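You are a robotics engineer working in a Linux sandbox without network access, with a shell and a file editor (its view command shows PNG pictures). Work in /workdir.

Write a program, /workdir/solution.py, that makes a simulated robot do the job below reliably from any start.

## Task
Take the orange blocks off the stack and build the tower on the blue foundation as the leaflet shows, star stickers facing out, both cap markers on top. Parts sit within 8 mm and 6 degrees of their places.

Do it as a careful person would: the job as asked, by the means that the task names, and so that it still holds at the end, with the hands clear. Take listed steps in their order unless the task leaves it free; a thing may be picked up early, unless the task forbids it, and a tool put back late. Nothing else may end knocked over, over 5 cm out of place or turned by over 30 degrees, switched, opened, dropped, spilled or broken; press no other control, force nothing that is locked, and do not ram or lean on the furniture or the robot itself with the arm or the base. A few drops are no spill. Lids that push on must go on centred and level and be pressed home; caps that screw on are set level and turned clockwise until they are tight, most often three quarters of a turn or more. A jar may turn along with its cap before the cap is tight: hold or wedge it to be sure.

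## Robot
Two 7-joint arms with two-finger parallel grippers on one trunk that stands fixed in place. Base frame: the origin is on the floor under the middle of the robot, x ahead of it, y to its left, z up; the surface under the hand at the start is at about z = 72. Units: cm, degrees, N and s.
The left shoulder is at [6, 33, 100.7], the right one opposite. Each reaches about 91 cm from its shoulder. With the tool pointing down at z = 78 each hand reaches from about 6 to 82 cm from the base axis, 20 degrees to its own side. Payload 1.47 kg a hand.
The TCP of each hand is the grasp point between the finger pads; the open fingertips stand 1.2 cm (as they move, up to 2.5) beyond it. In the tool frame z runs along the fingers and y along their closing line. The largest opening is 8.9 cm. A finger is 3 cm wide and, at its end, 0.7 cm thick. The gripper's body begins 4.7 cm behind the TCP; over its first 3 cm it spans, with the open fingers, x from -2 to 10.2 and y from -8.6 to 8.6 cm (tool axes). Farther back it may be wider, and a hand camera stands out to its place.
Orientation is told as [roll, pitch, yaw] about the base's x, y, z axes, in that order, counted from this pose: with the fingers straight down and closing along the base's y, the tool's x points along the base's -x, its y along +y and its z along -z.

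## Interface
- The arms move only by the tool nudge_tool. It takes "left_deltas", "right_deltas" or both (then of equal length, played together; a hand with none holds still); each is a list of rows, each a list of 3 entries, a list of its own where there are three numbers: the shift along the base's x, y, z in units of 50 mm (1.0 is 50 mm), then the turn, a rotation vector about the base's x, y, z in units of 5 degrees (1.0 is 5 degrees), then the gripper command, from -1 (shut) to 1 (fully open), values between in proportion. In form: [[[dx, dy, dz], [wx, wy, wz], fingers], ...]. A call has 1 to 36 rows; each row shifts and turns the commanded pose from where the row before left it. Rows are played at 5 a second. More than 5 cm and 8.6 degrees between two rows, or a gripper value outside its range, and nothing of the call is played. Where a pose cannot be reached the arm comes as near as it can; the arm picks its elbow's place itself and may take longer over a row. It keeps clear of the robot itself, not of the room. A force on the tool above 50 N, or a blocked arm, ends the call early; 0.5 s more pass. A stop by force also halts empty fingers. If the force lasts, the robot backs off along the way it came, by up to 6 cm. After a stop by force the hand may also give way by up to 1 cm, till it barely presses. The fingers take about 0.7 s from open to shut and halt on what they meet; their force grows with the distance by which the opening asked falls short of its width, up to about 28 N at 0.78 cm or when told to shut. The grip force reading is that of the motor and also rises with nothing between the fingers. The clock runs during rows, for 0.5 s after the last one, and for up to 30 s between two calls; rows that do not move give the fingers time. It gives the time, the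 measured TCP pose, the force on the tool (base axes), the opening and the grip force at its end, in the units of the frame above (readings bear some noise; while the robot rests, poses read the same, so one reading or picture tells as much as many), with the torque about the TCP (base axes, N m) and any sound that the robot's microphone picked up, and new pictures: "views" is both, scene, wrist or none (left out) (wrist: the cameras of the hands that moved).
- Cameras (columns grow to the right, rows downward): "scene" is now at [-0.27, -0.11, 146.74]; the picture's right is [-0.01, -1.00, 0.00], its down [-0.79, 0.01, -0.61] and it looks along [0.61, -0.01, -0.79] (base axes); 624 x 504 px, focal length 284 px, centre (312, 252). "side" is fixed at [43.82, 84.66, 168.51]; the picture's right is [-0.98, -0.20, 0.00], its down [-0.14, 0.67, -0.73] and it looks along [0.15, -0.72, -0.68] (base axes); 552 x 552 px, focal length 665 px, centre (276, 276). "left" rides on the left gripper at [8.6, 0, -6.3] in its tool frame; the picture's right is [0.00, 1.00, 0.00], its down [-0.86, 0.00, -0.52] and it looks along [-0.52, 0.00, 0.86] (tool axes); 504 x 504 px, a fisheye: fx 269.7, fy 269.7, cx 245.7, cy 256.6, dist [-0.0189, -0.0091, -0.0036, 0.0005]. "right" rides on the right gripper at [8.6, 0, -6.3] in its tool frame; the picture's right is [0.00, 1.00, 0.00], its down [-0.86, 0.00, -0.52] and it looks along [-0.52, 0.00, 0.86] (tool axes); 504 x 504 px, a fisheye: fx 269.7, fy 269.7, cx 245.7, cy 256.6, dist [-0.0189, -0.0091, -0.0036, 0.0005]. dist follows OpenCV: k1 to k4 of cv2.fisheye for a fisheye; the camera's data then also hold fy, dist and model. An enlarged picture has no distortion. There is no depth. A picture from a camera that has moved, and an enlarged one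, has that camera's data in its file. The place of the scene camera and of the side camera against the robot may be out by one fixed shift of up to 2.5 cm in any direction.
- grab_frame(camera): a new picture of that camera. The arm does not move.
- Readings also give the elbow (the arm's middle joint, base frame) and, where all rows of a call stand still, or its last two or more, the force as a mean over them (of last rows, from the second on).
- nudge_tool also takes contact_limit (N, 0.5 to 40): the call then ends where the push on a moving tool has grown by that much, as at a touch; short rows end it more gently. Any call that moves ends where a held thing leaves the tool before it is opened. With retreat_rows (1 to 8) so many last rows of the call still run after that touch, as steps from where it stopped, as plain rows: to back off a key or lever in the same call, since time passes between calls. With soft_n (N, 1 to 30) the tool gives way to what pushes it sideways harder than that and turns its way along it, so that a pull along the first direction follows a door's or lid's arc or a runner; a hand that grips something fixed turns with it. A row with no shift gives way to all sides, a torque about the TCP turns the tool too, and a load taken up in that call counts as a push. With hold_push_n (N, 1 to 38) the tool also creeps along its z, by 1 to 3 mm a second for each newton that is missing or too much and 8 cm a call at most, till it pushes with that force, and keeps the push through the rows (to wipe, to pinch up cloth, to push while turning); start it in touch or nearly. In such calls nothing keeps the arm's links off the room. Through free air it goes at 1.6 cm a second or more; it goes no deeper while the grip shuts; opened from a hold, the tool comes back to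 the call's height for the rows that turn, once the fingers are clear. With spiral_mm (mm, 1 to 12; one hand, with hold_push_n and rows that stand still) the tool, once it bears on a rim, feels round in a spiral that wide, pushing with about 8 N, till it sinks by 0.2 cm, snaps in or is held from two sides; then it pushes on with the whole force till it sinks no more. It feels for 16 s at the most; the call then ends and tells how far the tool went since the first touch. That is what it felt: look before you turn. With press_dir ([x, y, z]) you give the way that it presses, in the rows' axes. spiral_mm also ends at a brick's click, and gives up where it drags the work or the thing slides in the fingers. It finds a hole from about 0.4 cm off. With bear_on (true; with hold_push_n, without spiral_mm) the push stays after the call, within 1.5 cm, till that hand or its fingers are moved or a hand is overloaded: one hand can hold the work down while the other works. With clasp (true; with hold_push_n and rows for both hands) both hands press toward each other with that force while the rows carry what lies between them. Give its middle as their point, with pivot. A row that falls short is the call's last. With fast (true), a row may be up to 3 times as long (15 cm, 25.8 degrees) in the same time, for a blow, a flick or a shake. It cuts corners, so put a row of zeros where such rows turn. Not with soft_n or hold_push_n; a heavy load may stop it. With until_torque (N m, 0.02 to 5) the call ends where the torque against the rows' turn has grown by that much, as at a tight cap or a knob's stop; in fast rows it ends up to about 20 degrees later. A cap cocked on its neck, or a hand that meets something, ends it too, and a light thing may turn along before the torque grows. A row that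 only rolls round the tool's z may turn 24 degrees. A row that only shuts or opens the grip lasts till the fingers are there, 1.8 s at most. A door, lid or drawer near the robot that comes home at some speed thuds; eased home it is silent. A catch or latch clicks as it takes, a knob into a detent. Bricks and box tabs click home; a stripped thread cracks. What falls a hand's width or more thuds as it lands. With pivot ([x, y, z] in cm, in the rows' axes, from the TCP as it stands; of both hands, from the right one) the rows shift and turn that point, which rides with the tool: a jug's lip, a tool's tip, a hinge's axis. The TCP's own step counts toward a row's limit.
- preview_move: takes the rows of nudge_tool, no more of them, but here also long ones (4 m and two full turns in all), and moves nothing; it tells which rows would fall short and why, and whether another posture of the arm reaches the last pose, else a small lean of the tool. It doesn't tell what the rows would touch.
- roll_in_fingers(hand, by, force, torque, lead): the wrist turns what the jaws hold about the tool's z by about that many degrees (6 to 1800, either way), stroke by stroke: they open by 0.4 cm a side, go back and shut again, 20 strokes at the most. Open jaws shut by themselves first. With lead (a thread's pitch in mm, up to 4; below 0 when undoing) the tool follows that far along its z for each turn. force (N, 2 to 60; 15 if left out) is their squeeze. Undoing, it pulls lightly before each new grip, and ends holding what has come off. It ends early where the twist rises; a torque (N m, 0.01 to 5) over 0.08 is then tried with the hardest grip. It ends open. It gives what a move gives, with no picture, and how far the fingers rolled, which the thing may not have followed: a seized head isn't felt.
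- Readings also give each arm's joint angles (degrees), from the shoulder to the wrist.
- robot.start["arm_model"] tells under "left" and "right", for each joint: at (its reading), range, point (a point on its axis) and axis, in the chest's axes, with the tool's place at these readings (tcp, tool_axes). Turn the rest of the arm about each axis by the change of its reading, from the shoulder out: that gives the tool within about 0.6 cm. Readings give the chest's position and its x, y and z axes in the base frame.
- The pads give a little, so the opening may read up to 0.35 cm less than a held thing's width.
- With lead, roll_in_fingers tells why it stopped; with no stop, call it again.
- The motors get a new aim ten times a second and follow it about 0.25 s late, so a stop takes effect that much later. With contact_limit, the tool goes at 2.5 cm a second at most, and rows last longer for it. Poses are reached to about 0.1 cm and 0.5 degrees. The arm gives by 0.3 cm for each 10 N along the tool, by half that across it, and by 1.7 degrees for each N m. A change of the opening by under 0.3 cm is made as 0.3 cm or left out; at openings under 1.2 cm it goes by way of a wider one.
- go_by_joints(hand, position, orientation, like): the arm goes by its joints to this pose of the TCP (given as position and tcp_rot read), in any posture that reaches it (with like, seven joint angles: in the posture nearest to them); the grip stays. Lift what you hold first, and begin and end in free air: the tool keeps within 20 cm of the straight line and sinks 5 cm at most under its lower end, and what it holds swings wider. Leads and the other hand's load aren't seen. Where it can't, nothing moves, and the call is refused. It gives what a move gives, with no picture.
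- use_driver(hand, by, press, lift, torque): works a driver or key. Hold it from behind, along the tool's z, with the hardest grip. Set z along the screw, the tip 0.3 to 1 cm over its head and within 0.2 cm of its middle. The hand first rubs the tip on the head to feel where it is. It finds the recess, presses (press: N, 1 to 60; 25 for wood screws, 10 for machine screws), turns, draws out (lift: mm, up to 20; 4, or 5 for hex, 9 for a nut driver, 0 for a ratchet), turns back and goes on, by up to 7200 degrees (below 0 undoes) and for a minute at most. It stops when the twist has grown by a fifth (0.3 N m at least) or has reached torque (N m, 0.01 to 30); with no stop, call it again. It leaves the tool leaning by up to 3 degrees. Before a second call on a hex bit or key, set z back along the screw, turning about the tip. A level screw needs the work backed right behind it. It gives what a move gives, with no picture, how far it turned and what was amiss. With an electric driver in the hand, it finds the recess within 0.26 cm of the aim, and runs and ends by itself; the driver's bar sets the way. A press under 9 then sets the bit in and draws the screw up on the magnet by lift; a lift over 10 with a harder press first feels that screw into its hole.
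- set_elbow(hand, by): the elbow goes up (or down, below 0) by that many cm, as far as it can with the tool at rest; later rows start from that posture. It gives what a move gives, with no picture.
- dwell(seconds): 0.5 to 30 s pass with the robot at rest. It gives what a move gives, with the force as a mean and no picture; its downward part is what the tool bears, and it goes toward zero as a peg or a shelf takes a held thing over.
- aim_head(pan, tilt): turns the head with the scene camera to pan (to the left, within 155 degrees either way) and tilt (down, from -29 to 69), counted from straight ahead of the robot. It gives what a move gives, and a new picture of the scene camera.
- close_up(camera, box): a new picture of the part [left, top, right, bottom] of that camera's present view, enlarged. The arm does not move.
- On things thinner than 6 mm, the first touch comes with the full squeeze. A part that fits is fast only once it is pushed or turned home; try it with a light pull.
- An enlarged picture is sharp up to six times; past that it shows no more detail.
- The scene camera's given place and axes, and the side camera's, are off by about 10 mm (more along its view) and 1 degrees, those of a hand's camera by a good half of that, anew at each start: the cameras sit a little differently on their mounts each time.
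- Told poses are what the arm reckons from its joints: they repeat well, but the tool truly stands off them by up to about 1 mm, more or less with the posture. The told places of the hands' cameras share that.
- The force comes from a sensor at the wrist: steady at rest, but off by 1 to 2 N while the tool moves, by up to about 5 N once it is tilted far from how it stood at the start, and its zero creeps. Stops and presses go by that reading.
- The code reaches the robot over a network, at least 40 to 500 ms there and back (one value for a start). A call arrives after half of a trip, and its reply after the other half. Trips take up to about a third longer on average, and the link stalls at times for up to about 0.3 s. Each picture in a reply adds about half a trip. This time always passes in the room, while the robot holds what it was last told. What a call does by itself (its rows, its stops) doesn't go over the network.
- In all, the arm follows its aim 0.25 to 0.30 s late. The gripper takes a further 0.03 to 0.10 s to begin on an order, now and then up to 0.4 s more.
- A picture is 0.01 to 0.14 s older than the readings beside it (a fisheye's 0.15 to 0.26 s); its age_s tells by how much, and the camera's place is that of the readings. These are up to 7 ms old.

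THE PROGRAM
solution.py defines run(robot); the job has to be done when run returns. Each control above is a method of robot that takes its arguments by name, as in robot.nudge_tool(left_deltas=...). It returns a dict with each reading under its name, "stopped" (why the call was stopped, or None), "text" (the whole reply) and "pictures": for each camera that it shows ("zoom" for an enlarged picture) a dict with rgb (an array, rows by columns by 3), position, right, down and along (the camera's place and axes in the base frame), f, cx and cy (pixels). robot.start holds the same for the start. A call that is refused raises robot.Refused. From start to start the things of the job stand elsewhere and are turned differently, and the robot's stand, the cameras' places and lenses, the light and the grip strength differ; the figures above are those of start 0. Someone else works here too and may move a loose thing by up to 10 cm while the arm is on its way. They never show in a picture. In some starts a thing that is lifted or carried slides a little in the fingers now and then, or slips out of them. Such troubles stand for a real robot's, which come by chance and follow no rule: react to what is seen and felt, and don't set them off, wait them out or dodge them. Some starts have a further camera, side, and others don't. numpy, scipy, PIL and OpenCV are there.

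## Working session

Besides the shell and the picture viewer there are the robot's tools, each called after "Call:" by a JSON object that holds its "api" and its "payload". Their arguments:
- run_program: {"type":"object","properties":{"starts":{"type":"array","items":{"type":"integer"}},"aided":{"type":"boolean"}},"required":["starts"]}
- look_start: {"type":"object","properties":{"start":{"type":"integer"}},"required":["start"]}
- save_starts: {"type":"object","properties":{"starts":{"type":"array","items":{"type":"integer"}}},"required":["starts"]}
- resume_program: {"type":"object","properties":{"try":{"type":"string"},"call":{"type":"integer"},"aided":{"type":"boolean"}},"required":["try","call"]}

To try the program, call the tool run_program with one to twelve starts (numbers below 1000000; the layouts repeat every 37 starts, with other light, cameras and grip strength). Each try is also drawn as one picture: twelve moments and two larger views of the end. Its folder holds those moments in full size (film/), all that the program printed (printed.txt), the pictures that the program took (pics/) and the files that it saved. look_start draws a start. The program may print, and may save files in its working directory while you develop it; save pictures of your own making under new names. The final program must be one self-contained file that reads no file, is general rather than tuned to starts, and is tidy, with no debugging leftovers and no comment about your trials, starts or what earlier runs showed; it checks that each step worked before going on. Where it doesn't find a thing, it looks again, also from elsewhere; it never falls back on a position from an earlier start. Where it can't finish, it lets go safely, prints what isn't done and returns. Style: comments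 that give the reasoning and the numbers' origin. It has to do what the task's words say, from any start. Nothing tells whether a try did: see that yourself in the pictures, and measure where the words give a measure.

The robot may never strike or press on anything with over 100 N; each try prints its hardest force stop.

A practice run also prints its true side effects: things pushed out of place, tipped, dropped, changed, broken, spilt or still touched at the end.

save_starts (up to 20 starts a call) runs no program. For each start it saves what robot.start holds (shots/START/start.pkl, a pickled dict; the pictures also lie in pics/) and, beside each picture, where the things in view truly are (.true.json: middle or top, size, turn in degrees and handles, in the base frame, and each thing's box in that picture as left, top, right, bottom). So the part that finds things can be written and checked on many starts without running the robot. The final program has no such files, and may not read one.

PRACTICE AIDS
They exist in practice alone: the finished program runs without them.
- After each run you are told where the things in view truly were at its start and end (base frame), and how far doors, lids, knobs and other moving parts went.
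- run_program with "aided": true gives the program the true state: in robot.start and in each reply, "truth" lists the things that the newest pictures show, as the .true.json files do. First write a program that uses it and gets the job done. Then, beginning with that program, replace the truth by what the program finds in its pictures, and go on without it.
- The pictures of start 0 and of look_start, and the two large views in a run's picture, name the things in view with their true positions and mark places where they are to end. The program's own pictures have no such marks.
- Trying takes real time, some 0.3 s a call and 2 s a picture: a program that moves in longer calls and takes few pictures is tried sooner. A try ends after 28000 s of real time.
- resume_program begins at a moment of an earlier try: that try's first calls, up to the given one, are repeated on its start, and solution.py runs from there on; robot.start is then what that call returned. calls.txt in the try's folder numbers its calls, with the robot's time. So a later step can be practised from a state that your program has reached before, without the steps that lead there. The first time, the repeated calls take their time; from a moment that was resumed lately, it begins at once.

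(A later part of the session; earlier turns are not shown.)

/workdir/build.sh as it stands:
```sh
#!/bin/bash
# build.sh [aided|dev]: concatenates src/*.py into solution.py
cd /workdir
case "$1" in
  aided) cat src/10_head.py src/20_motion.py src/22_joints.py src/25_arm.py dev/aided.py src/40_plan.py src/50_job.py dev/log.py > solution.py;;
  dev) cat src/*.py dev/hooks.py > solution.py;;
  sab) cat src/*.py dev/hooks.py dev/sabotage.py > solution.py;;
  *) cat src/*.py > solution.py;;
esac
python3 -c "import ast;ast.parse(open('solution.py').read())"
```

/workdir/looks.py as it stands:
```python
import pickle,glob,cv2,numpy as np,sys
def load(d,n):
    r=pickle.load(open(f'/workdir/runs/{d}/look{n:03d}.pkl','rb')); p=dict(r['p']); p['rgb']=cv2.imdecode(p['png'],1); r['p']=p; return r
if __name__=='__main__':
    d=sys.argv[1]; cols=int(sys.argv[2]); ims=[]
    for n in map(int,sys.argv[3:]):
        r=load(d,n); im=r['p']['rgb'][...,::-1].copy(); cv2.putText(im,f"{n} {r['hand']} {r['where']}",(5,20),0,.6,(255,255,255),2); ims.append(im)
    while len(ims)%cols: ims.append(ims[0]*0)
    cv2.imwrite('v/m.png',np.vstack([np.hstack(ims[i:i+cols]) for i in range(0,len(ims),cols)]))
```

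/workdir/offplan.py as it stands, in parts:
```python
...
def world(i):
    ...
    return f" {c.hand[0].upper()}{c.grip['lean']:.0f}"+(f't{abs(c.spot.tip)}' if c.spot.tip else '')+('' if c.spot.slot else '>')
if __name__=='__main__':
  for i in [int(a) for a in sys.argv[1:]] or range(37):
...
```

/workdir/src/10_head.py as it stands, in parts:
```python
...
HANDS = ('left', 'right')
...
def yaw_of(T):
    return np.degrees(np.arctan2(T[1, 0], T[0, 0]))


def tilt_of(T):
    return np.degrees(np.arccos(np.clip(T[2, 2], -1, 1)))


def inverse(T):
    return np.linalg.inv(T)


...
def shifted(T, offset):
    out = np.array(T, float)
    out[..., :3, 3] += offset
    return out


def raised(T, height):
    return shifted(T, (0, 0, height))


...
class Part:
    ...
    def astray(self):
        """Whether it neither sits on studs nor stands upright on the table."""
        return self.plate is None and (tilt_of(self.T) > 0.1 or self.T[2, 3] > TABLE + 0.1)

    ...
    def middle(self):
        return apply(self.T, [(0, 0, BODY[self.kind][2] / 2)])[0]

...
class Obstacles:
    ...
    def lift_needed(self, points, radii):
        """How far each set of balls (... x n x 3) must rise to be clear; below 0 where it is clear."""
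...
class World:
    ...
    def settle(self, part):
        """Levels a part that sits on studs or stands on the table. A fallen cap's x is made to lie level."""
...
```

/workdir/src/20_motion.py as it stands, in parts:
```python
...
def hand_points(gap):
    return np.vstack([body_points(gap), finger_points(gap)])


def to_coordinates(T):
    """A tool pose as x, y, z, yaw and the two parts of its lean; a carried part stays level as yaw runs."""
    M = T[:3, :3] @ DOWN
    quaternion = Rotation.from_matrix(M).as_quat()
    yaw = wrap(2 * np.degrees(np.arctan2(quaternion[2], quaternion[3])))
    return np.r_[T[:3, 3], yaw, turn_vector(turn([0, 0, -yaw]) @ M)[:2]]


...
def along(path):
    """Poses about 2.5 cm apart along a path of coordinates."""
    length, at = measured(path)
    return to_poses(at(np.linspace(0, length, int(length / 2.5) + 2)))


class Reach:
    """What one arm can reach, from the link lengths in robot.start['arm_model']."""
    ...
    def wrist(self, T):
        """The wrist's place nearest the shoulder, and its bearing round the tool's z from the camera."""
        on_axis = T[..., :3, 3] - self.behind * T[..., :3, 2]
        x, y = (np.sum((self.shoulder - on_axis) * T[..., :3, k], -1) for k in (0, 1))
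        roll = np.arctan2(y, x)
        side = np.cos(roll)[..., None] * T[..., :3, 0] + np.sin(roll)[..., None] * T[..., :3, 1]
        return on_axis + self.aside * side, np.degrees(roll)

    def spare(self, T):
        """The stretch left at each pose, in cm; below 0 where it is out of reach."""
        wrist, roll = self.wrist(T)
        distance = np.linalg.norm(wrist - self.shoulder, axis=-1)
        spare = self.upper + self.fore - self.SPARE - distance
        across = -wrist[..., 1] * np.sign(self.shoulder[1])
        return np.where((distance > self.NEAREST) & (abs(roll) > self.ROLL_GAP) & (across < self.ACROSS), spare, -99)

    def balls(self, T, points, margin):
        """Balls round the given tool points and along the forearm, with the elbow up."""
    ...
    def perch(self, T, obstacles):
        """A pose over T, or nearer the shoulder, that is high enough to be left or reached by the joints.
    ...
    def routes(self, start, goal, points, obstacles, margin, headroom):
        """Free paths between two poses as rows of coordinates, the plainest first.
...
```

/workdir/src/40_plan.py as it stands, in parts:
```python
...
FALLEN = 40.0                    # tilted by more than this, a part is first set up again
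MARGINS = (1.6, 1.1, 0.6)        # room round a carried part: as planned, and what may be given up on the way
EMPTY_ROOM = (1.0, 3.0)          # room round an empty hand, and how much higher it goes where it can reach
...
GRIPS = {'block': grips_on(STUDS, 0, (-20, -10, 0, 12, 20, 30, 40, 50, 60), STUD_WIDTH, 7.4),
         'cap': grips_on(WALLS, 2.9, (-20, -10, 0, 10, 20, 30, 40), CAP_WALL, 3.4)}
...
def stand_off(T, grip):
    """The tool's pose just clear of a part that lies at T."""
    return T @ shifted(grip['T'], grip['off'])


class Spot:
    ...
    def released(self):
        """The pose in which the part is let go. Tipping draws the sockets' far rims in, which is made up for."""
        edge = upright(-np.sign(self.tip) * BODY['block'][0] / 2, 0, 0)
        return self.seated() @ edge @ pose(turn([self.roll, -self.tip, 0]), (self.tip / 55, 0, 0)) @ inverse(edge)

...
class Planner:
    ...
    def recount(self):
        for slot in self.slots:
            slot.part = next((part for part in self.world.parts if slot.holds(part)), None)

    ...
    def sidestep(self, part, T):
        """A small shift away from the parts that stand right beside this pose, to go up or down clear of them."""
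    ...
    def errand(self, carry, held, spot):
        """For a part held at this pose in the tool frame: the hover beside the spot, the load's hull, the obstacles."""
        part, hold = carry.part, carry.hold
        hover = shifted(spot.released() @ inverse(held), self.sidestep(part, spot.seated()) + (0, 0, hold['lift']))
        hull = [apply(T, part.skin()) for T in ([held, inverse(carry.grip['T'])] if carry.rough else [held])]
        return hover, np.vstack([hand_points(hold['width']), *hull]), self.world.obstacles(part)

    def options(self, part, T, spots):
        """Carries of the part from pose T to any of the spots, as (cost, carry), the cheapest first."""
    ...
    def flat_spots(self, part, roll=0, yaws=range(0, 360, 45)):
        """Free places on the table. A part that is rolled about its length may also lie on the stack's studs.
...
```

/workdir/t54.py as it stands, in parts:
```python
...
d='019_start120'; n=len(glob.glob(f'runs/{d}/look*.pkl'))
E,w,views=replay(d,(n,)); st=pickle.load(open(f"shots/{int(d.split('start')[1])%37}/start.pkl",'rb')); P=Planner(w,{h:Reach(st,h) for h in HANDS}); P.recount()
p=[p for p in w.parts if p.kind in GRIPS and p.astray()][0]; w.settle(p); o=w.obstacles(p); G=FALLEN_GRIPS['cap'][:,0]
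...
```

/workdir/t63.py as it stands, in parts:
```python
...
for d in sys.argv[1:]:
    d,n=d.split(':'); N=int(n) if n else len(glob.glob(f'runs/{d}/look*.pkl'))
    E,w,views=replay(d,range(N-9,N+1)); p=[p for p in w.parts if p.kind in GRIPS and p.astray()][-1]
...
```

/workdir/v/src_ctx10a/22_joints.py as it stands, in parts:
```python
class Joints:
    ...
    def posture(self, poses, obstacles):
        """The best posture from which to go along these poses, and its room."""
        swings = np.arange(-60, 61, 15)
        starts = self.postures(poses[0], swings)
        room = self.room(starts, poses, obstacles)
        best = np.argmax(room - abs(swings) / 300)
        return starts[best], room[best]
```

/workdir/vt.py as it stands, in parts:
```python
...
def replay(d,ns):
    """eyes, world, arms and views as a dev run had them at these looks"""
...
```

```bash
cd /workdir && export OMP_NUM_THREADS=1 && ./build.sh && cat vt.py | head -60; ls runs | grep 024; time python3 t39.py 024_start443: 024_start442: 024_start438: 024_start440:
```

```text
"""offline vision test helpers"""
import os,glob,pickle,sys,time,types
for f in sorted(glob.glob('/workdir/src/*.py')):
    if f.split('/')[-1]<'50': exec(compile(open(f).read(),f,'exec'))
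from looks import load
KIND={'practice block':'block','starred practice block':'block','cap marker':'cap','foundation plate':'foundation','stack plate':'stack','leaflet':'leaflet'}
def true_pose(t,like=None):
    k=KIND[t['name']]; yaw=t['yaw']+(90 if k in('block','stack','leaflet') else 0)
    if like is not None: yaw=yaw_of(like)+wrap(yaw-yaw_of(like),90 if k=='cap' else 180)
    return upright(t['centre'][0],t['centre'][1],t['centre'][2]-t['size'][2]/2,yaw)
START=pickle.load(open('/workdir/shots/0/start.pkl','rb'))
REACH={h:Reach(START,h) for h in HANDS}
def fake_arms(r):
    A={}
    for h in HANDS:
        d=r.get('arms',{}).get(h) or (dict(T=r['T'],gap=r['gap'],angles=None,held=None,load=None) if h==r['hand'] else dict(T=upright(0,0,300),gap=8.9,angles=None,held=None,load=None))
        if d['angles'] is None: d['angles']=np.array([0,-60,0,170,0,0,0.])
        A[h]=types.SimpleNamespace(hand=h,reach=REACH[h],**d)
    return A[r['hand']],A[HANDS[r['hand']=='left']]
def view_of(r,cams):
    h=r['hand']
    if h not in cams: cams[h]=Camera(r['p'])
    v=View(r['p'],cams[h],*fake_arms(r)); v.rec=r; v.hand=h; return v
PAL=np.array([(128,128,128),(255,160,0),(0,80,255),(160,0,255),(255,0,0),(0,0,0),(255,255,150),(0,90,0)],np.uint8)
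def save(ims,cols,name='v/m.png'):
    ims=list(ims)
    while len(ims)%cols: ims.append(ims[0]*0)
    cv2.imwrite('/workdir/'+name,np.vstack([np.hstack(ims[i:i+cols]) for i in range(0,len(ims),cols)])[...,::-1])
def true_world(recs):
    w=World(); seen={}
    for r in recs:
        for t in r['truth']: seen[(t['name'],tuple(t['centre']))]=t
    for t in seen.values():
        k=KIND[t['name']]; q=Part(k,true_pose(t,np.eye(4)),t['name'].startswith('star')); w.parts.append(q)
        if k in('foundation','stack'): setattr(w,k,q)
        if k in('foundation','stack'): q.T[2,3]=72
        q.true=q.T.copy()
    return w
def draw(v,found,S=1,gamma=.7):
    im=cv2.resize(np.uint8(255*(v.rgb/255)**gamma),None,fx=S,fy=S,interpolation=cv2.INTER_CUBIC)
    for view,part,m in found:
        if view is v:
            miss=misses(v,part,m)[0]/m['pixel_size']
            for k,e in zip(m,miss):
                c=(255,0,255) if k['trust']==0 else (255,0,0) if abs(e)>1.5 else (0,255,255) if k['alike'] else (0,255,0)
                cv2.circle(im,tuple(np.int32(((k['pixel']+.5)*S-.5)*16)),12*S//1,c,-1,cv2.LINE_AA,4)
    return im
def err(A,B):
    E=inverse(B)@A; return np.r_[E[:3,3],turn_vector(E[:3,:3])]
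np.set_printoptions(precision=2,suppress=True,linewidth=170)
def rec_world(r):
    """the world as the aided run knew it at this look, corrected by the look's truth; the held part at its true place"""
    w=World()
    for k,T,s in r['parts']:
        q=Part(k,T.copy(),s); w.parts.append(q)
        if k in('foundation','stack'): setattr(w,k,q)
    for h,a in r.get('arms',{}).items():
        if a['load'] is not None: w.parts[a['load']].T=a['T']@a['held']; w.held=w.parts[a['load']]
    for q in w.parts:
        c=[t for t in r['truth'] if KIND[t['name']]==q.kind and t['tilt']<2 and np.linalg.norm(true_pose(t)[:3,3]-q.T[:3,3])<2.5]
024_start432
024_start433
024_start434
024_start435
024_start436
024_start437
024_start438
024_start439
024_start440
024_start441
024_start442
024_start443
024_start443: block [56.85 11.05 78.98] top faces [ 0.03 -0.5   0.86] x [1.   0.08 0.01] table spots 50 66
   left [36 30 30 30 13 13 13] [(-85, np.float64(5.3)), (-85, np.float64(5.3)), (-72, np.float64(5.3)), (-72, np.float64(5.3)), (-60, np.float64(5.3)), (-60, np.float64(5.3)), (-45, np.float64(5.3)), (60, np.float64(5.3)), (60, np.float64(5.3)), (72, np.float64(5.3)), (72, np.float64(5.3)), (85, np.float64(5.3)), (85, np.float64(5.3))]
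   right [36 20 18 18  0  0  0] []
  -> None 6s
024_start442: block [59.76 14.33 78.9 ] top faces [-0.13 -0.88  0.45] x [ 0.99 -0.14 -0.  ] table spots 26 71
   left [26 24 22 22  1  1  1] [(-85, np.float64(5.3))]
   right [26 18 18 16  0  0  0] []
  -> None 5s
024_start438: block [42.28 12.27 77.05] top faces [ 0.22 -0.98  0.02] x [0.98 0.22 0.  ] table spots 30 13
   left [26 24 22 22  0  0  0] []
   right [26 20 20 20  0  0  0] []
  -> None 1s
024_start440: block [64.02  0.25 78.93] top faces [ 0.02 -0.9   0.44] x [ 1.    0.01 -0.01] table spots 172 204
   left [26 10 10 10  0  0  0] []
   right [26 22 20 20  0  0  0] []
  -> None 3s
real	0m16.405s
user	0m15.754s
sys	0m0.164s
```

```bash
cd /workdir && export OMP_NUM_THREADS=1 && cat > t64.py <<'E'
"""why do the options of a stray fail: t64.py RUN:look [fallen]"""
from vt import *
import collections
def why(P,carry,T):
    reach, grip, hold, goal = P.reach[carry.hand], carry.grip, carry.hold, carry.spot.released()
    hover, hull, obstacles = P.errand(carry, inverse(hold['T']), carry.spot)
    grasp, release = T @ grip['T'], goal @ hold['T']
    lifted = shifted(grasp, P.sidestep(carry.part, T) + (0, 0, grip['lift']))
    hand, everything = hand_points(grip['opening']), P.world.obstacles()
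    ways = [next(reach.routes(reach.perch(Q, everything), off, hand, obstacles, *EMPTY_ROOM), None)
            for Q, off in ((grasp, stand_off(T, grip)), (raised(release, 9), stand_off(goal, hold)))]
    if ways[0] is None: return 'no way in'
    if ways[1] is None: return 'no way out'
    paths=list(itertools.islice(reach.routes(lifted, hover, hull, obstacles, MARGINS[0], 1.5), 0, 12, 4))
    if not paths: return 'no route'
    for path in paths:
        chain = np.vstack([along(ways[0]), [grasp], along(path), [release], along(ways[1][::-1])])
        carry.posture, room = reach.joints.posture(chain, obstacles)
        if room > 0.3: return 'OK'
    return f'posture {room:.1f}'
if __name__=='__main__':
  for a in sys.argv[1:]:
    d,n=a.split(':'); N=len(glob.glob(f'runs/{d}/look*.pkl')); n=int(n) if n else N
    E,w,views=replay(d,(n,)); st=pickle.load(open(f"shots/{int(d.split('start')[1])%37}/start.pkl",'rb')); P=Planner(w,{h:Reach(st,h) for h in HANDS}); P.recount()
    p=[p for p in w.parts if p.kind in GRIPS and p.astray()][-1]; w.settle(p)
    print(a,p.kind,p.middle(),'tilt',tilt_of(p.T),'walls',w.walls)
    for q in w.parts: print('   ',q.kind,q.T[:3,3],round(yaw_of(q.T)))
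    for F in (40,0):
        globals()['FALLEN']=F
        o=P.options(p,p.T,P.flat_spots(p)); print(' FALLEN',F,len(o))
        print(collections.Counter((c.hand,int(c.grip['lean']),why(P,c,p.T)) for _,c in o[:8]+o[8::len(o)//30+1]))
E
python3 t64.py 024_start443: 024_start442:
```

```text
024_start443: block [56.85 11.05 78.98] tilt 30.344646965655663 walls (np.float64(99.04351746667345), np.float64(-74.58616995356935))
    stack [54.46 31.56 72.  ] 9
    block [65.26 -4.18 95.4 ] 172
    block [75.61 -5.65 85.2 ] -8
    block [55.22 -2.7  85.2 ] -8
    block [ 53.77 -12.77  85.2 ] -8
    block [ 79.97 -11.48  75.  ] -98
    block [ 69.77 -10.01  75.  ] -98
    foundation [64.74 -9.23 72.  ] -9
    cap [ 63.75 -37.85  72.  ] -29
    cap [ 44.39 -43.6   72.  ] 29
    leaflet [ 84.57 -50.13  72.  ] 7
    block [49.39 -7.06 75.  ] -98
    block [59.58 -8.53 75.  ] 82
    block [ 74.19 -15.79  85.2 ] 172
    block [56.7  13.62 74.58] 4
 FALLEN 40 0
Counter()
 FALLEN 0 0
Counter()
024_start442: block [59.76 14.33 78.9 ] tilt 63.084486520746665 walls (np.float64(94.29788075453465), np.float64(-69.55964332831445))
    stack [60.91 35.36 72.  ] -3
    block [54.2   1.04 95.4 ] 158
    block [44.83  5.   85.2 ] -22
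    block [40.95 -4.57 85.2 ] -23
    block [63.89 -2.82 85.2 ] -22
    block [ 59.69 -12.41  85.2 ] -23
    block [38.11  2.2  75.  ] -112
    block [47.64 -1.72 75.  ] -112
    block [66.7  -9.54 75.  ] -112
    foundation [52.44 -3.61 72.  ] -23
    cap [ 56.39 -30.35  72.  ] 52
    cap [ 38.6 -35.8  72. ] -137
    leaflet [ 81.7  -45.86  72.  ] 1
    block [57.17 -5.63 75.  ] 68
    block [60.41 18.83 76.59] -8
 FALLEN 40 17
Counter({('left', -85, 'no route'): 16, ('left', -85, 'no way out'): 1})
 FALLEN 0 17
Counter({('left', -85, 'no route'): 16, ('left', -85, 'no way out'): 1})
```

```bash
cd /workdir && export OMP_NUM_THREADS=1 && sed -i "s/globals()\['FALLEN'\]=F/import vt; vt.FALLEN=F/" t64.py && python3 t64.py 024_start443: | tail -4; cat > /tmp/d1.py <<'E'
import sys; sys.path.insert(0,'/workdir')
from vt import *
d='024_start442'; n=len(glob.glob(f'runs/{d}/look*.pkl'))
E,w,views=replay(d,(n,)); st=pickle.load(open(f"shots/{int(d.split('start')[1])%37}/start.pkl",'rb')); P=Planner(w,{h:Reach(st,h) for h in HANDS}); P.recount()
p=[p for p in w.parts if p.kind in GRIPS and p.astray()][-1]; w.settle(p)
for cost,c in P.options(p,p.T,P.flat_spots(p))[:6]:
    R=P.reach[c.hand]; hover,hull,obs=P.errand(c,inverse(c.hold['T']),c.spot)
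    lifted=raised(p.T@c.grip['T'],c.grip['lift'])
    print(cost,to_coordinates(lifted),to_coordinates(hover),R.spare(lifted),R.spare(hover),R.wrist(lifted)[1],R.wrist(hover)[1],obs.lift_needed(*R.balls(np.array([lifted,hover]),hull,1.6)))
    for h in (0,4,8,12,16,20): print('   ',h,R.spare(raised(lifted,h)),end='')
    print()
E
python3 /tmp/d1.py
```

```text
 FALLEN 40 0
Counter()
 FALLEN 0 320
Counter({('left', 60, 'OK'): 10, ('left', -72, 'OK'): 6, ('left', -45, 'no route'): 5, ('left', 72, 'OK'): 5, ('left', 85, 'OK'): 3, ('left', -60, 'OK'): 2, ('left', -85, 'OK'): 2, ('left', 60, 'no route'): 1, ('left', 85, 'no route'): 1, ('left', -72, 'no route'): 1, ('left', -85, 'no way out'): 1})
21.047785729298976 [ 64.08   8.19  93.88 -98.21  -0.02 -21.92] [  33.7   -23.28   94.88 -135.     -0.    -10.  ] 8.21715603909896 7.425237190463932 -78.381212522568 -72.34541961761396 [28.06 12.06]
    0 8.21715603909896    4 6.984678904207506    8 5.509677283327626    12 3.809825078256651    16 1.903428862591376    20 -0.19126659582990158
21.339624650711876 [ 64.08   8.19  93.88 -98.21  -0.02 -21.92] [ 31.96  54.29  94.88   0.    -0.   -10.  ] 8.21715603909896 35.51116565081006 -78.381212522568 -40.92928686154421 [28.06 -8.4 ]
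    0 8.21715603909896    4 6.984678904207506    8 5.509677283327626    12 3.809825078256651    16 1.903428862591376    20 -0.19126659582990158
21.571982856714875 [ 64.08   8.19  93.88 -98.21  -0.02 -21.92] [  29.73   23.99   94.88 -180.     -0.    -10.  ] 8.21715603909896 34.78442103674901 -78.381212522568 -159.70725521961938 [28.06 -8.34]
    0 8.21715603909896    4 6.984678904207506    8 5.509677283327626    12 3.809825078256651    16 1.903428862591376    20 -0.19126659582990158
21.76961066986665 [ 64.08   8.19  93.88 -98.21  -0.02 -21.92] [  29.73   27.99   94.88 -180.     -0.    -10.  ] 8.21715603909896 35.45918094894912 -78.381212522568 -168.37628834754446 [28.06 -8.34]
    0 8.21715603909896    4 6.984678904207506    8 5.509677283327626    12 3.809825078256651    16 1.903428862591376    20 -0.19126659582990158
21.777589301099933 [ 64.08   8.19  93.88 -98.21  -0.02 -21.92] [ 40.   -23.97  94.88 -90.    -0.   -10.  ] 8.21715603909896 6.431277537842547 -78.381212522568 -31.670508488714134 [28.06  8.2 ]
    0 8.21715603909896    4 6.984678904207506    8 5.509677283327626    12 3.809825078256651    16 1.903428862591376    20 -0.19126659582990158
21.918438430725686 [ 64.08   8.19  93.88 -98.21  -0.02 -21.92] [ 36.   -23.97  94.88 -90.    -0.   -10.  ] 8.21715603909896 8.413391762347452 -78.381212522568 -28.5597054474237 [28.06  1.77]
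    0 8.21715603909896    4 6.984678904207506    8 5.509677283327626    12 3.809825078256651    16 1.903428862591376    20 -0.19126659582990158
```

```bash
cd /workdir && export OMP_NUM_THREADS=1 && for r in 441 440 439 436; do echo "== $r"; grep -v "^ *$" runs/024_start$r/out.txt | cut -c1-170 | grep -n -i -E "SABOT|Looking|Stopping|Not done|nowhere|dropped|side|stands" | head -40; done; cat dev/hooks.py; cat mkres.py
```

```text
== 441
5:Looking again, as a block slipped out of the right hand.
13:Looking again, as the right arm cannot change its posture.
21:Looking again, as the right arm cannot change its posture.
29:Looking again, as the right arm cannot change its posture.
37:Looking again, as the right arm cannot change its posture.
45:Looking again, as the right arm cannot change its posture.
53:Looking again, as the right arm cannot change its posture.
61:Looking again, as the right arm cannot change its posture.
73:SABOTAGE block at [59.9 11.6 90.9] after 19
74:Looking again, as sabotage.
95:Looking again, as a block slipped out of the left hand.
116:Looking again, as a block slipped out of the left hand.
122:SABOTAGE block at [44.5 21.6 90.7] after 20
123:Looking again, as sabotage.
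154:SABOTAGE block at [64.2 27.5 83.7] after 5
155:Looking again, as sabotage.
180:Not done: step 4, block 2; step 5, back starred block; step 5, front starred block; step 6, back cap; step 6, front cap.
== 440
5:SABOTAGE block at [ 47.7  14.6 101. ] after 17
6:Looking again, as sabotage.
12:Looking again, as the grip on a block failed.
37:SABOTAGE block at [ 46.4  24.2 100.9] after 17
38:Looking again, as sabotage.
46:Looking again, as the left arm cannot change its posture.
51:Looking again, as the left arm fell short by 7.8 cm and 0 degrees.
59:Looking again, as the left arm cannot change its posture.
64:Looking again, as the left arm fell short by 7.8 cm and 0 degrees.
97:SABOTAGE block at [45.8 15.5 90.8] after 16
98:Looking again, as sabotage.
117:SABOTAGE block at [66.7 22.1 90.7] after 12
118:Looking again, as sabotage.
159:SABOTAGE block at [46.   8.7 84.9] after 6
160:Looking again, as sabotage.
171:SABOTAGE block at [64.9  8.2 87.7] after 11
172:Looking again, as sabotage.
181:Not done: step 5, front starred block; step 6, back cap; step 6, front cap.
== 439
5:SABOTAGE block at [ 47.5  21.4 100.3] after 14
6:Looking again, as sabotage.
14:SABOTAGE block at [70.3 14.9 90.8] after 20
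15:Looking again, as sabotage.
46:Looking again, as the grip on a block failed.
71:SABOTAGE block at [49.8 17.5 90.9] after 20
72:Looking again, as sabotage.
81:Looking again, as the grip on a block failed.
94:Looking again, as a block slipped out of the right hand.
105:SABOTAGE block at [66.5 30.  85.1] after 6
106:Looking again, as sabotage.
112:Looking again, as the foundation does not show where it should.
122:Looking again, as a block slipped out of the right hand.
141:Looking again, as a block slipped out of the left hand.
146:Looking again, as a block slipped out of the left hand.
167:SABOTAGE block at [49.9  7.6 88.2] after 16
168:Looking again, as sabotage.
193:SABOTAGE block at [68.7 16.7 80.6] after 8
194:Looking again, as sabotage.
225:The tower stands as the leaflet shows.
== 436
5:SABOTAGE block at [71.2 32.6 92.4] after 4
6:Looking again, as sabotage.
18:SABOTAGE block at [49.1 28.2 94.5] after 6
19:Looking again, as sabotage.
31:Looking again, as the grip on a block failed.
45:Looking again, as a block slipped out of the right hand.
63:SABOTAGE block at [64.7 38.9 90.8] after 9
64:Looking again, as sabotage.
78:SABOTAGE block at [47.5 29.6 82.9] after 4
79:Looking again, as sabotage.
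104:SABOTAGE block at [64.2 39.1 80.6] after 8
105:Looking again, as sabotage.
133:SABOTAGE cap at [ 57.2 -31.5  81.2] after 5
134:Looking again, as sabotage.
151:The tower stands as the leaflet shows.


# ================================================================ dev hooks (never in the final file)
import json as _json, pickle as _pickle, time as _time, inspect as _inspect
_KIND={'practice block':'block','starred practice block':'block','cap marker':'cap','foundation plate':'foundation','stack plate':'stack','leaflet':'leaflet'}
class _D: truth=[]; n=0; t=0; job=None; t0=_time.time()
class Logged:
    def __init__(s,robot):
        s.r=robot; s.start=robot.start; s.Refused=robot.Refused; s.f=open('log.jsonl','w'); s.n=0
    def __getattr__(s,name):
        def call(**k):
            try: r=getattr(s.r,name)(**k)
            except s.Refused as e:
                print('   refused',name,str(e)[:200]); raise
            s.n+=1; s.last=r; _D.t=r.get('t',_D.t)
            if r.get('truth') and name=='grab_frame': _D.truth=r['truth']
            rec={a:b for a,b in r.items() if a not in('pictures','text','truth')}
            rec['extra']=[x for x in r['text'].split('\n') if not x.startswith(('left_','right_','t:','chest','head'))]
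            rec['truth']=[(t['name'],t['centre'],t['yaw'],t['tilt']) for t in r.get('truth') or []]
            s.f.write(_json.dumps(dict(n=s.n,call=name,args=k,reply=rec),default=lambda o:np.asarray(o).tolist())+'\n'); s.f.flush()
            return r
        return call
_look=Eyes.look
def _look2(s,arm):
    v=_look(s,arm); r=s.robot.last; p=dict(r['pictures'][arm.hand]); _D.n+=1
    p['png']=cv2.imencode('.png',p.pop('rgb'))[1]; W=s.world.parts
    rec=dict(p=p,T=arm.T,gap=arm.gap,hand=arm.hand,truth=r.get('truth') or [],where='/'.join(f.function for f in _inspect.stack()[1:3]),call=s.robot.n,
             parts=[(q.kind,q.T.copy(),q.starred) for q in W],plates=[W.index(q.plate) if q.plate in W else None for q in W],handled=[q.handled for q in W],
             mounts={h:c.mount for h,c in s.cameras.items()},
             arms={h:dict(T=a.T,gap=a.gap,angles=a.angles,held=a.held,load=W.index(a.load) if a.load in W else None) for h,a in s.arms.items()})
    _pickle.dump(rec,open(f'look{_D.n:03d}.pkl','wb')); v.truth=rec['truth']; return v
Eyes.look=_look2
def _err(part,views):
    c=[t for v in views for t in v.truth if _KIND.get(t['name'])==part.kind]
    if not c or part.kind=='leaflet': return 'n/a'
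    h=(BODY[part.kind][2]+(STUD_HEIGHT if part.kind!='cap' else 0))/2; m=apply(part.T,[(0,0,h)])[0]
    t=min(c,key=lambda t:np.linalg.norm(m-t['centre'])); e=m-t['centre']
    dy=wrap(yaw_of(part.T)-t['yaw']-(90 if part.kind in('block','stack') else 0),90 if part.kind=='cap' else 180)
    return f"err {e[0]:.2f} {e[1]:.2f} {e[2]:.2f} yaw {dy:.1f} tilt {tilt_of(part.T):.0f}/{t['tilt']}"+(' BIG' if np.linalg.norm(e[:2 if part.kind=='foundation' else 3])>0.5 else '')
def _wrap(cls,name,after):
    f=getattr(cls,name)
    def g(s,*a,**k):
        t=_time.process_time(); r=f(s,*a,**k); after(s,r,_time.process_time()-t,*a,**k); return r
    setattr(cls,name,g)
_wrap(Eyes,'choose',lambda s,r,*a:setattr(s,'last',r))
def _agree(s,part): return '%.2f/%d'%agreement(s.last,[part])+(' grp %.2f'%agreement(s.last,s.world.group(part.plate or part))[0])
_wrap(Eyes,'confirm',lambda s,r,dt,views,part:print(f'   [{_D.n}] confirm',part.kind,'ok' if r else 'FAILED',_err(part,views),_agree(s,part),f'{dt:.1f}s'))
_wrap(Eyes,'check_grip',lambda s,r,dt,views,arm,*a:print(f'   [{_D.n}] grip','ok' if r else 'FAILED',_err(arm.load,views),_agree(s,arm.load),'gap',arm.gap,f'{dt:.1f}s'))
def _rev(s,r,dt,views,*a):
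    print(f'   [{_D.n}] review, missing',[p.kind for p in r],f'{dt:.1f}s')
    for p in s.world.parts:
        e=_err(p,views)
        if 'BIG' in e or p.kind=='foundation' or (p.kind in GRIPS and p.astray()): print('      ',p.kind,p.T[:3,3].round(1),e,'on',p.plate and p.plate.kind,'astray' if p.astray() else '',turn_vector(p.T[:3,:3]).round(0) if p.astray() else '')
_wrap(Eyes,'review',_rev)
def _plan(s,c,dt):
    if c is None: print('next: nothing',f'{dt:.1f}s'); return
    print(f"t={_D.t:.0f} call {_D.job.eyes.robot.n} next: {c.hand} {c.part.kind}{'*'*c.part.starred} {c.part.T[:3,3].round(1)} lean {c.grip['lean']:.0f} w {c.grip['width']} tip {c.spot.tip} ->",c.spot.slot.name if c.spot.slot else ('rest',c.spot.seated()[:3,3].round(1),round(tilt_of(c.spot.seated()))),f'{dt:.1f}s')
_wrap(Planner,'next_carry',_plan)
_wrap(Job,'__init__',lambda s,*a:setattr(_D,'job',s))
_wrap(Arm,'feel',lambda s,r,dt,goals,f:r and print('      touch',round(s.T[2,3]-goals[-1][2,3],2),'above goal;',r[:60]))
def _verdict(robot):
    """the tower by the truth"""
    T={}
    for cam in('left','right','scene'):
        for t in robot.grab_frame(camera=cam).get('truth') or []: T[(t['name'],tuple(t['centre']))]=t
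    T=list(T.values()); F=[t for t in T if t['name'].startswith('found')]
    if not F: return
    F=upright(*F[0]['centre'][:2],TABLE,wrap(F[0]['yaw']+90,180)-90); out=[]
    for slot in sum(tower_steps(),[]):
        P=F@slot.T; h=(BODY[slot.kind][2]+(STUD_HEIGHT if slot.kind!='cap' else 0))/2; m=apply(P,[(0,0,h)])[0]
        c=[t for t in T if _KIND[t['name']]==slot.kind and t['name'].startswith('star')==slot.starred]
        out.append(min([np.linalg.norm(m-t['centre']) for t in c]+[99]))
    st=[bool(np.dot((np.cos(np.radians(t['yaw'])),np.sin(np.radians(t['yaw']))),np.subtract(t['centre'][:2],F[:2,3]))>4) for t in T if t['name'].startswith('star')]
    print('verdict',np.round(out,2).tolist(),st)
_run=run
def run(robot):
    with open('out.txt','w',buffering=1) as f, contextlib.redirect_stdout(f):
        try:
            robot=Logged(robot); _run(robot); print('done t',round(_D.t),'real',round(_time.time()-_D.t0),'looks',_D.n); _verdict(robot)
        except Exception:
            import traceback; print(traceback.format_exc())
    print('\n'.join(l[:160] for l in open('out.txt').read().split('\n') if any(w in l for w in('Looking','Stopping','done','Error','nowhere','verdict','stands')) and 'sabot' not in l)[-600:])
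"""mkres.py RUN LOOK: appends a resume hook (world as at that look) to a dev build"""
import sys,pickle,base64,subprocess
from looks import load
d,n=sys.argv[1],int(sys.argv[2]); r=load(d,n); st=pickle.load(open(f"shots/{int(d.split('start')[1])%37}/start.pkl",'rb'))
data=dict(parts=[(k,T.tolist(),s) for k,T,s in r['parts']],plates=r['plates'],handled=r['handled'],mounts={h:m.tolist() for h,m in r['mounts'].items()},
          start={k:st[k] for k in('arm_model','chest axes','chest position')})
subprocess.run(['./build.sh','dev'])
open('solution.py','a').write(f'''
_R={data!r}
_init=Job.__init__
def _init2(s,robot):
    robot.start={{**_R['start'],**robot.dwell(seconds=0.5)}}; _init(s,robot); w=s.world
    w.parts=[Part(k,np.array(T),st) for k,T,st in _R['parts']]
    for q,p,h in zip(w.parts,_R['plates'],_R['handled']):
        q.plate=None if p is None else w.parts[p]; q.handled=h
        if q.kind in('stack','foundation'): setattr(w,q.kind,q); w.surveyed[q]=q.T
    for h,a in s.arms.items(): s.eyes.look(a); s.eyes.cameras[h].mount=np.array(_R['mounts'][h])
    s.eyes.calibrated=True; w.note_walls(); s.planner.recount()
Job.__init__=_init2
def _build(s):
    for k in range({int(sys.argv[3]) if len(sys.argv)>3 else 5}):
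        c=s.planner.next_carry()
        if c is None: break
        s.carry_out(c)
        if not any(p.kind in GRIPS and p.astray() for p in s.world.parts): break
Job.build=_build
''')
print('call',r['call']-1)
```

```bash
cd /workdir && export OMP_NUM_THREADS=1 && sed -n 1,30p runs/024_start441/out.txt | cut -c1-220; echo ....; sed -n 36,72p runs/024_start440/out.txt | cut -c1-220
```

```text
   [10] review, missing [] 10.1s
       foundation [ 48.6 -14.5  72. ] err -0.10 0.04 -0.05 yaw -0.3 tilt 0/0 on None  
t=38 call 22 next: right block [44.  22.2 85.2] lean 0 w 5.3 tip 0 -> step 2, block 1 1.9s
   [12] confirm block ok err -0.03 0.06 0.05 yaw -0.2 tilt 0/0 0.86/36 grp 0.88 1.0s
Looking again, as a block slipped out of the right hand.
   [22] review, missing [] 20.0s
       foundation [ 48.6 -14.5  72. ] err -0.10 0.04 -0.05 yaw -0.3 tilt 0/0 on None  
       block [28.1 18.3 82.3] err -0.12 -0.05 0.22 yaw -27.8 tilt 90/90 on None astray [ 120.   14. -121.]
t=120 call 55 next: right block [28.1 18.3 82.3] lean 50 w 5.3 tip 0.0 -> ('rest', array([ 43.8, -42.9,  72. ]), 0) 2.2s
   refused go_by_joints it found no way there; nothing moved
   refused go_by_joints it found no way there; nothing moved
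   refused go_by_joints it found no way there; nothing moved
Looking again, as the right arm cannot change its posture.
   [32] review, missing [] 16.9s
       foundation [ 48.6 -14.5  72. ] err -0.10 0.04 -0.05 yaw -0.3 tilt 0/0 on None  
       block [28.  18.3 82.3] err -0.14 -0.03 0.22 yaw 4.5 tilt 90/90 on None astray [ 120.   14. -120.]
t=182 call 80 next: right block [28.  18.3 82.3] lean 50 w 5.3 tip 0.0 -> ('rest', array([ 43.8, -42.9,  72. ]), 0) 1.9s
   refused go_by_joints it found no way there; nothing moved
   refused go_by_joints it found no way there; nothing moved
   refused go_by_joints it found no way there; nothing moved
Looking again, as the right arm cannot change its posture.
   [42] review, missing [] 19.5s
       foundation [ 48.6 -14.5  72. ] err -0.10 0.04 -0.05 yaw -0.3 tilt 0/0 on None  
       block [28.  18.3 82.3] err -0.13 -0.04 0.20 yaw -32.2 tilt 90/90 on None astray [ 120.   14. -121.]
t=241 call 105 next: right block [28.  18.3 82.3] lean 50 w 5.3 tip 0.0 -> ('rest', array([ 43.8, -42.9,  72. ]), 0) 2.2s
   refused go_by_joints it found no way there; nothing moved
   refused go_by_joints it found no way there; nothing moved
   refused go_by_joints it found no way there; nothing moved
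Looking again, as the right arm cannot change its posture.
   [52] review, missing [] 19.0s
....
   [70] confirm block ok err 0.06 -0.08 0.05 yaw 0.7 tilt 0/0 0.89/90 grp 0.91 1.2s
SABOTAGE block at [ 46.4  24.2 100.9] after 17
Looking again, as sabotage.
   [80] review, missing [] 22.1s
       foundation [ 66.7 -17.6  72. ] err -0.17 -0.10 -0.05 yaw 0.1 tilt 0/0 on None  
       block [ 7.9 10.2 79.2] err 0.08 -0.04 0.23 yaw -5.8 tilt 90/90 on None astray [90.  8.  8.]
t=512 call 213 next: left block [ 7.9 10.2 79.2] lean 45 w 5.3 tip 0.0 -> ('rest', array([ 35.1, -12.7,  72. ]), 0) 0.9s
   refused go_by_joints it found no way there; nothing moved
   refused go_by_joints it found no way there; nothing moved
   refused go_by_joints it found no way there; nothing moved
Looking again, as the left arm cannot change its posture.
   [90] review, missing [] 18.0s
       foundation [ 66.7 -17.6  72. ] err -0.17 -0.10 -0.05 yaw 0.1 tilt 0/0 on None  
       block [ 7.9 10.2 79.2] err 0.09 -0.05 0.24 yaw -8.8 tilt 90/90 on None astray [90.  8.  8.]
t=576 call 238 next: left block [ 7.9 10.2 79.2] lean 45 w 5.3 tip 0.0 -> ('rest', array([ 35.1, -12.7,  72. ]), 0) 0.8s
Looking again, as the left arm fell short by 7.8 cm and 0 degrees.
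   [100] review, missing [] 18.9s
       foundation [ 66.7 -17.6  72. ] err -0.17 -0.10 -0.05 yaw 0.1 tilt 0/0 on None  
       block [ 7.9 10.2 79.2] err 0.12 -0.04 0.23 yaw -4.8 tilt 90/90 on None astray [89.  8.  8.]
t=635 call 264 next: left block [ 7.9 10.2 79.2] lean 45 w 5.3 tip 0.0 -> ('rest', array([ 35.1, -12.7,  72. ]), 0) 0.8s
   refused go_by_joints it found no way there; nothing moved
   refused go_by_joints it found no way there; nothing moved
   refused go_by_joints it found no way there; nothing moved
Looking again, as the left arm cannot change its posture.
   [110] review, missing [] 18.4s
       foundation [ 66.7 -17.6  72. ] err -0.17 -0.10 -0.05 yaw 0.1 tilt 0/0 on None  
       block [ 7.9 10.2 79.2] err 0.10 -0.03 0.23 yaw -8.8 tilt 90/90 on None astray [90.  8.  8.]
t=695 call 289 next: left block [ 7.9 10.2 79.2] lean 45 w 5.3 tip 0.0 -> ('rest', array([ 35.1, -12.7,  72. ]), 0) 0.8s
Looking again, as the left arm fell short by 7.8 cm and 0 degrees.
   [120] review, missing [] 15.4s
       foundation [ 66.7 -17.6  72. ] err -0.17 -0.10 -0.05 yaw 0.1 tilt 0/0 on None  
       block [ 7.9 10.2 79.1] err 0.12 -0.06 0.18 yaw -7.8 tilt 90/90 on None astray [89.  8.  8.]
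t=758 call 315 next: right block [ 7.9 10.2 79.1] lean 85 w 5.3 tip 0.0 -> ('rest', array([ 43.1, -52.7,  72. ]), 0) 0.8s
   [122] confirm block ok err 0.03 0.03 0.17 yaw -8.9 tilt 90/90 0.91/154 grp 0.91 0.5s
   [124] grip ok err 0.01 0.11 0.07 yaw 0.1 tilt 29/31 0.75/110 grp 0.75 gap 5.28 1.2s
      touch 2.1 above goal; stopped in row 31 (right hand): the force on the tool change
   [126] confirm block ok err 0.20 0.02 0.05 yaw -0.0 tilt 0/0 0.91/123 grp 0.91 0.7s
```

```bash
cd /workdir && export OMP_NUM_THREADS=1 && sed -n 36,152p runs/024_start439/out.txt | cut -c1-170
```

```text
       foundation [ 59.5 -15.7  72. ] err -0.06 0.12 -0.05 yaw 0.4 tilt 0/0 on None  
t=445 call 178 next: right block [38.5  0.1 72. ] lean 12 w 5.3 tip 0 -> step 2, block 1 1.5s
   [72] confirm block ok err 0.00 0.03 0.05 yaw 0.1 tilt 0/0 0.84/147 grp 0.84 1.0s
   [74] confirm foundation ok err -0.01 0.13 -0.05 yaw 0.5 tilt 0/0 0.90/150 grp 0.90 1.0s
   [74] grip ok err -0.05 0.05 0.02 yaw 0.4 tilt 0/0 0.80/110 grp 0.80 gap 5.29 0.4s
      touch 2.02 above goal; stopped in row 13 (right hand): the force on the tool change
   [76] confirm block ok err -0.11 -0.04 0.05 yaw 0.7 tilt 0/0 0.63/146 grp 0.74 1.0s
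t=497 call 194 next: right block [ 34.5 -52.   72. ] lean 0 w 5.3 tip 0 -> step 2, block 2 0.3s
   [78] confirm block ok err -0.04 0.10 0.05 yaw 0.1 tilt 0/0 0.79/143 grp 0.79 0.5s
      touch 1.83 above goal; stopped in row 17 (right hand): the force on the tool change
Looking again, as the grip on a block failed.
   [88] review, missing [] 17.5s
       foundation [ 59.5 -15.7  72. ] err -0.06 0.12 -0.05 yaw 0.4 tilt 0/0 on None  
t=555 call 226 next: right block [ 38.3 -56.1  72. ] lean 0 w 5.3 tip 0 -> step 2, block 2 0.4s
   [90] confirm block ok err 0.03 -0.01 0.05 yaw -0.1 tilt 0/0 0.88/141 grp 0.88 0.5s
   [92] confirm foundation ok err -0.00 0.12 -0.05 yaw 0.3 tilt 0/0 0.88/92 grp 0.89 1.0s
   [92] grip ok err 0.04 0.02 0.04 yaw 0.7 tilt 0/1 0.74/106 grp 0.74 gap 5.11 0.5s
      touch 2.02 above goal; stopped in row 16 (right hand): the force on the tool change
   [94] confirm block ok err -0.03 0.00 0.05 yaw 0.7 tilt 0/0 0.85/97 grp 0.88 1.1s
t=606 call 242 next: left block [44.3 36.  85.2] lean 0 w 5.3 tip 0 -> step 2, block 3 0.4s
   [96] confirm block ok err -0.08 -0.06 0.05 yaw 0.1 tilt 0/0 0.77/83 grp 0.78 1.1s
   [98] confirm foundation ok err 0.02 0.07 -0.05 yaw 0.5 tilt 0/0 0.78/119 grp 0.73 0.9s
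   [98] grip ok err 0.02 0.04 0.10 yaw -0.5 tilt 0/0 0.70/97 grp 0.70 gap 5.26 0.4s
      touch 2.13 above goal; stopped in row 16 (left hand): the force on the tool changed
   [100] confirm block ok err 0.16 0.09 0.05 yaw -0.6 tilt 0/0 0.56/130 grp 0.66 1.2s
t=648 call 260 next: left block [64.3 40.3 85.2] lean 0 w 5.3 tip 0 -> step 2, block 4 0.3s
   [102] confirm block ok err -0.05 -0.07 0.05 yaw -0.2 tilt 0/0 0.88/84 grp 0.87 1.1s
   [104] confirm foundation ok err -0.03 -0.01 -0.05 yaw 0.7 tilt 0/0 0.63/64 grp 0.62 1.2s
   [104] grip ok err 0.02 -0.11 0.10 yaw -0.6 tilt 0/0 0.68/106 grp 0.68 gap 5.29 0.4s
      touch 2.11 above goal; stopped in row 16 (left hand): the force on the tool changed
   [106] confirm block ok err 0.08 -0.15 0.05 yaw -0.1 tilt 0/0 0.63/105 grp 0.61 1.2s
   [116] review, missing [] 7.5s
       foundation [ 59.5 -15.7  72. ] err -0.06 0.12 -0.05 yaw 0.4 tilt 0/0 on None  
t=735 call 301 next: right block [46.3 25.9 75. ] lean 0 w 5.3 tip 0 -> step 3, block 1 1.4s
   [118] confirm block ok err -0.09 -0.01 0.05 yaw 0.3 tilt 0/0 0.83/46 grp 0.86 0.8s
SABOTAGE block at [49.8 17.5 90.9] after 20
Looking again, as sabotage.
   [128] review, missing [] 15.5s
       foundation [ 59.5 -15.7  72. ] err -0.06 0.12 -0.05 yaw 0.4 tilt 0/0 on None  
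       block [45.7 22.2 83.1] err -0.03 -0.01 0.13 yaw 0.1 tilt 44/44 on None astray [-44.  -5.  11.]
t=808 call 335 next: left block [45.7 22.2 83.1] lean 0 w 5.3 tip 0.0 -> ('rest', array([38.5, -0. , 72. ]), 0) 0.5s
   [130] confirm block ok err 0.01 -0.01 0.11 yaw -0.0 tilt 43/44 0.74/63 grp 0.74 1.2s
t=835 call 340 next: left block [44.2 29.1 90.5] lean 0 w 4.300000000000001 tip 0.0 -> ('rest', array([66.5, 30.9, 92.7]), 90) 1.0s
   [132] confirm block ok err 0.40 -1.70 -1.70 yaw 0.1 tilt 137/44 BIG 0.70/56 grp 0.70 0.9s
      touch 2.88 above goal; stopped in row 16 (left hand): the force on the tool changed
Looking again, as the grip on a block failed.
   [142] review, missing [] 16.0s
       foundation [ 59.5 -15.7  72. ] err -0.06 0.12 -0.05 yaw 0.4 tilt 0/0 on None  
       block [45.8 22.2 83.2] err -0.00 0.08 0.17 yaw 0.4 tilt 44/45 on None astray [   7.  -63. -156.]
t=893 call 371 next: left block [45.8 22.2 83.2] lean 0 w 5.3 tip 0.0 -> ('rest', array([38.5, -0. , 72. ]), 0) 0.5s
   [144] confirm block ok err -0.14 0.11 0.15 yaw 0.2 tilt 44/45 0.78/68 grp 0.78 0.9s
   [146] grip ok err -0.07 -0.04 0.15 yaw -0.1 tilt 1/1 0.98/110 grp 0.98 gap 5.29 1.2s
      touch 2.15 above goal; stopped in row 26 (left hand): the force on the tool changed
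   [148] confirm block ok err -0.14 -0.00 0.05 yaw 0.0 tilt 0/0 0.90/141 grp 0.90 1.0s
   [158] review, missing [] 15.6s
       foundation [ 59.5 -15.7  72. ] err -0.06 0.12 -0.05 yaw 0.4 tilt 0/0 on None  
t=985 call 410 next: right block [38.6  0.  72. ] lean 0 w 5.3 tip 0 -> step 3, block 1 0.8s
   [160] confirm block ok err -0.06 0.05 0.05 yaw -0.2 tilt 0/0 0.86/141 grp 0.86 0.6s
Looking again, as a block slipped out of the right hand.
   [170] review, missing [] 14.3s
       foundation [ 59.5 -15.7  72. ] err -0.06 0.12 -0.05 yaw 0.4 tilt 0/0 on None  
t=1062 call 441 next: right block [38.4 -0.4 72. ] lean 0 w 5.3 tip 0 -> step 3, block 1 0.7s
   [172] confirm block ok err -0.05 0.05 0.05 yaw -0.4 tilt 0/0 0.86/140 grp 0.86 0.7s
   [174] confirm foundation ok err -0.05 0.24 -0.05 yaw 0.2 tilt 0/0 0.74/48 grp 0.92 0.6s
   [174] grip ok err -0.01 0.10 0.00 yaw 0.4 tilt 0/0 0.88/79 grp 0.88 gap 5.29 0.3s
      touch 1.89 above goal; stopped in row 14 (right hand): the force on the tool change
   [176] confirm block ok err -0.00 0.14 0.05 yaw 0.3 tilt 0/0 0.94/101 grp 0.93 0.6s
t=1109 call 457 next: left block [66.5 30.1 75. ] lean 20 w 5.3 tip 0 -> step 3, block 2 0.3s
   [178] confirm block ok err -0.09 -0.19 0.05 yaw -0.2 tilt 0/0 0.93/41 grp 0.86 1.0s
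SABOTAGE block at [66.5 30.  85.1] after 6
Looking again, as sabotage.
   [188] review, missing [] 13.0s
       foundation [ 59.5 -15.7  72. ] err -0.06 0.12 -0.05 yaw 0.4 tilt 0/0 on None  
t=1172 call 493 next: left block [44.2 36.3 75. ] lean 20 w 5.3 tip 0 -> step 3, block 2 0.3s
   [190] confirm block ok err -0.04 0.01 0.05 yaw -0.2 tilt 0/0 0.88/113 grp 0.75 0.9s
   [192] confirm foundation FAILED err -0.24 0.22 -0.05 yaw -0.0 tilt 0/0 0.17/104 grp 0.27 0.9s
Looking again, as the foundation does not show where it should.
   [194] grip ok err 0.05 0.00 0.02 yaw -0.3 tilt 0/0 0.66/36 grp 0.66 gap 5.29 0.3s
   [196] confirm stack ok err -0.15 -0.12 -0.05 yaw 0.1 tilt 0/0 0.95/93 grp 0.81 0.9s
   [196] grip ok err 0.03 -0.02 0.02 yaw 0.0 tilt 0/0 0.81/113 grp 0.81 gap 5.29 0.3s
      touch 2.02 above goal; stopped in row 16 (left hand): the force on the tool changed
   [198] confirm block ok err -0.08 -0.02 0.05 yaw -0.1 tilt 0/0 0.87/107 grp 0.74 0.7s
   [208] review, missing [] 13.5s
       foundation [ 59.5 -15.7  72. ] err -0.06 0.12 -0.05 yaw 0.4 tilt 0/0 on None  
t=1276 call 539 next: right block [44.3 36.2 75. ] lean 30 w 5.3 tip 0 -> step 3, block 2 0.3s
   [210] confirm block ok err 0.01 0.01 0.05 yaw 0.2 tilt 0/0 0.86/99 grp 0.87 1.0s
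Looking again, as a block slipped out of the right hand.
   [220] review, missing [] 15.6s
       foundation [ 59.5 -15.7  72. ] err -0.06 0.12 -0.05 yaw 0.4 tilt 0/0 on None  
t=1346 call 570 next: left block [44.4 36.2 75. ] lean 30 w 5.3 tip 0 -> step 3, block 2 0.3s
   [222] confirm block ok err -0.10 0.03 0.05 yaw 0.3 tilt 0/0 0.85/92 grp 0.81 1.1s
   [224] confirm foundation ok err -0.01 -0.02 -0.05 yaw 0.3 tilt 0/0 0.20/103 grp 0.48 1.1s
   [224] grip ok err 0.09 -0.05 0.17 yaw 0.3 tilt 0/0 0.95/67 grp 0.95 gap 5.29 0.3s
      touch 2.14 above goal; stopped in row 16 (left hand): the force on the tool changed
   [226] confirm block ok err -0.04 -0.00 0.05 yaw 0.4 tilt 0/0 0.87/58 grp 0.66 1.1s
   [236] review, missing [] 7.8s
       foundation [ 59.5 -15.7  72. ] err -0.06 0.12 -0.05 yaw 0.4 tilt 0/0 on None  
t=1442 call 611 next: left block [64.4 40.5 75. ] lean 20 w 5.3 tip 0 -> step 4, block 1 0.6s
   [238] confirm block ok err -0.12 0.02 0.05 yaw -0.3 tilt 0/0 0.84/119 grp 0.85 0.8s
   [240] confirm foundation ok err -0.07 0.06 -0.05 yaw 0.5 tilt 0/0 0.42/62 grp 0.63 1.1s
   [240] grip ok err 0.07 0.16 -0.15 yaw 0.2 tilt 0/0 0.83/53 grp 0.83 gap 5.29 0.4s
      touch 1.85 above goal; stopped in row 16 (left hand): the force on the tool changed
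   [242] confirm block ok err -0.06 -0.00 0.05 yaw 0.3 tilt 0/0 0.93/69 grp 0.68 1.2s
t=1485 call 628 next: left block [66.6 30.2 75. ] lean 0 w 5.3 tip 0 -> step 4, block 2 0.3s
   [244] confirm block ok err -0.02 -0.01 0.05 yaw -0.1 tilt 0/0 0.96/76 grp 0.92 1.0s
Looking again, as a block slipped out of the left hand.
   [254] review, missing [] 14.4s
       foundation [ 59.5 -15.7  72. ] err -0.06 0.12 -0.05 yaw 0.4 tilt 0/0 on None  
t=1543 call 659 next: left block [66.4 30.4 75. ] lean 0 w 5.3 tip 0 -> step 4, block 2 0.2s
   [256] confirm block ok err 0.11 -0.05 0.05 yaw -0.0 tilt 0/0 0.93/96 grp 0.88 0.7s
Looking again, as a block slipped out of the left hand.
   [266] review, missing [] 18.9s
       foundation [ 59.5 -15.7  72. ] err -0.06 0.12 -0.05 yaw 0.4 tilt 0/0 on None  
       block [73.4 53.3 77. ] err -0.04 0.11 0.06 yaw 0.4 tilt 90/90 on None astray [-89.  -5.   6.]
t=1627 call 692 next: left block [73.4 53.3 77. ] lean 85 w 5.3 tip 0.0 -> ('rest', array([38.5, -0. , 72. ]), 0) 0.2s
   [268] confirm block ok err 0.13 -0.11 0.19 yaw -0.5 tilt 90/90 0.84/156 grp 0.84 0.5s
   [270] grip ok err 0.12 -0.05 0.15 yaw -0.0 tilt 22/22 0.80/88 grp 0.80 gap 5.33 1.3s
```

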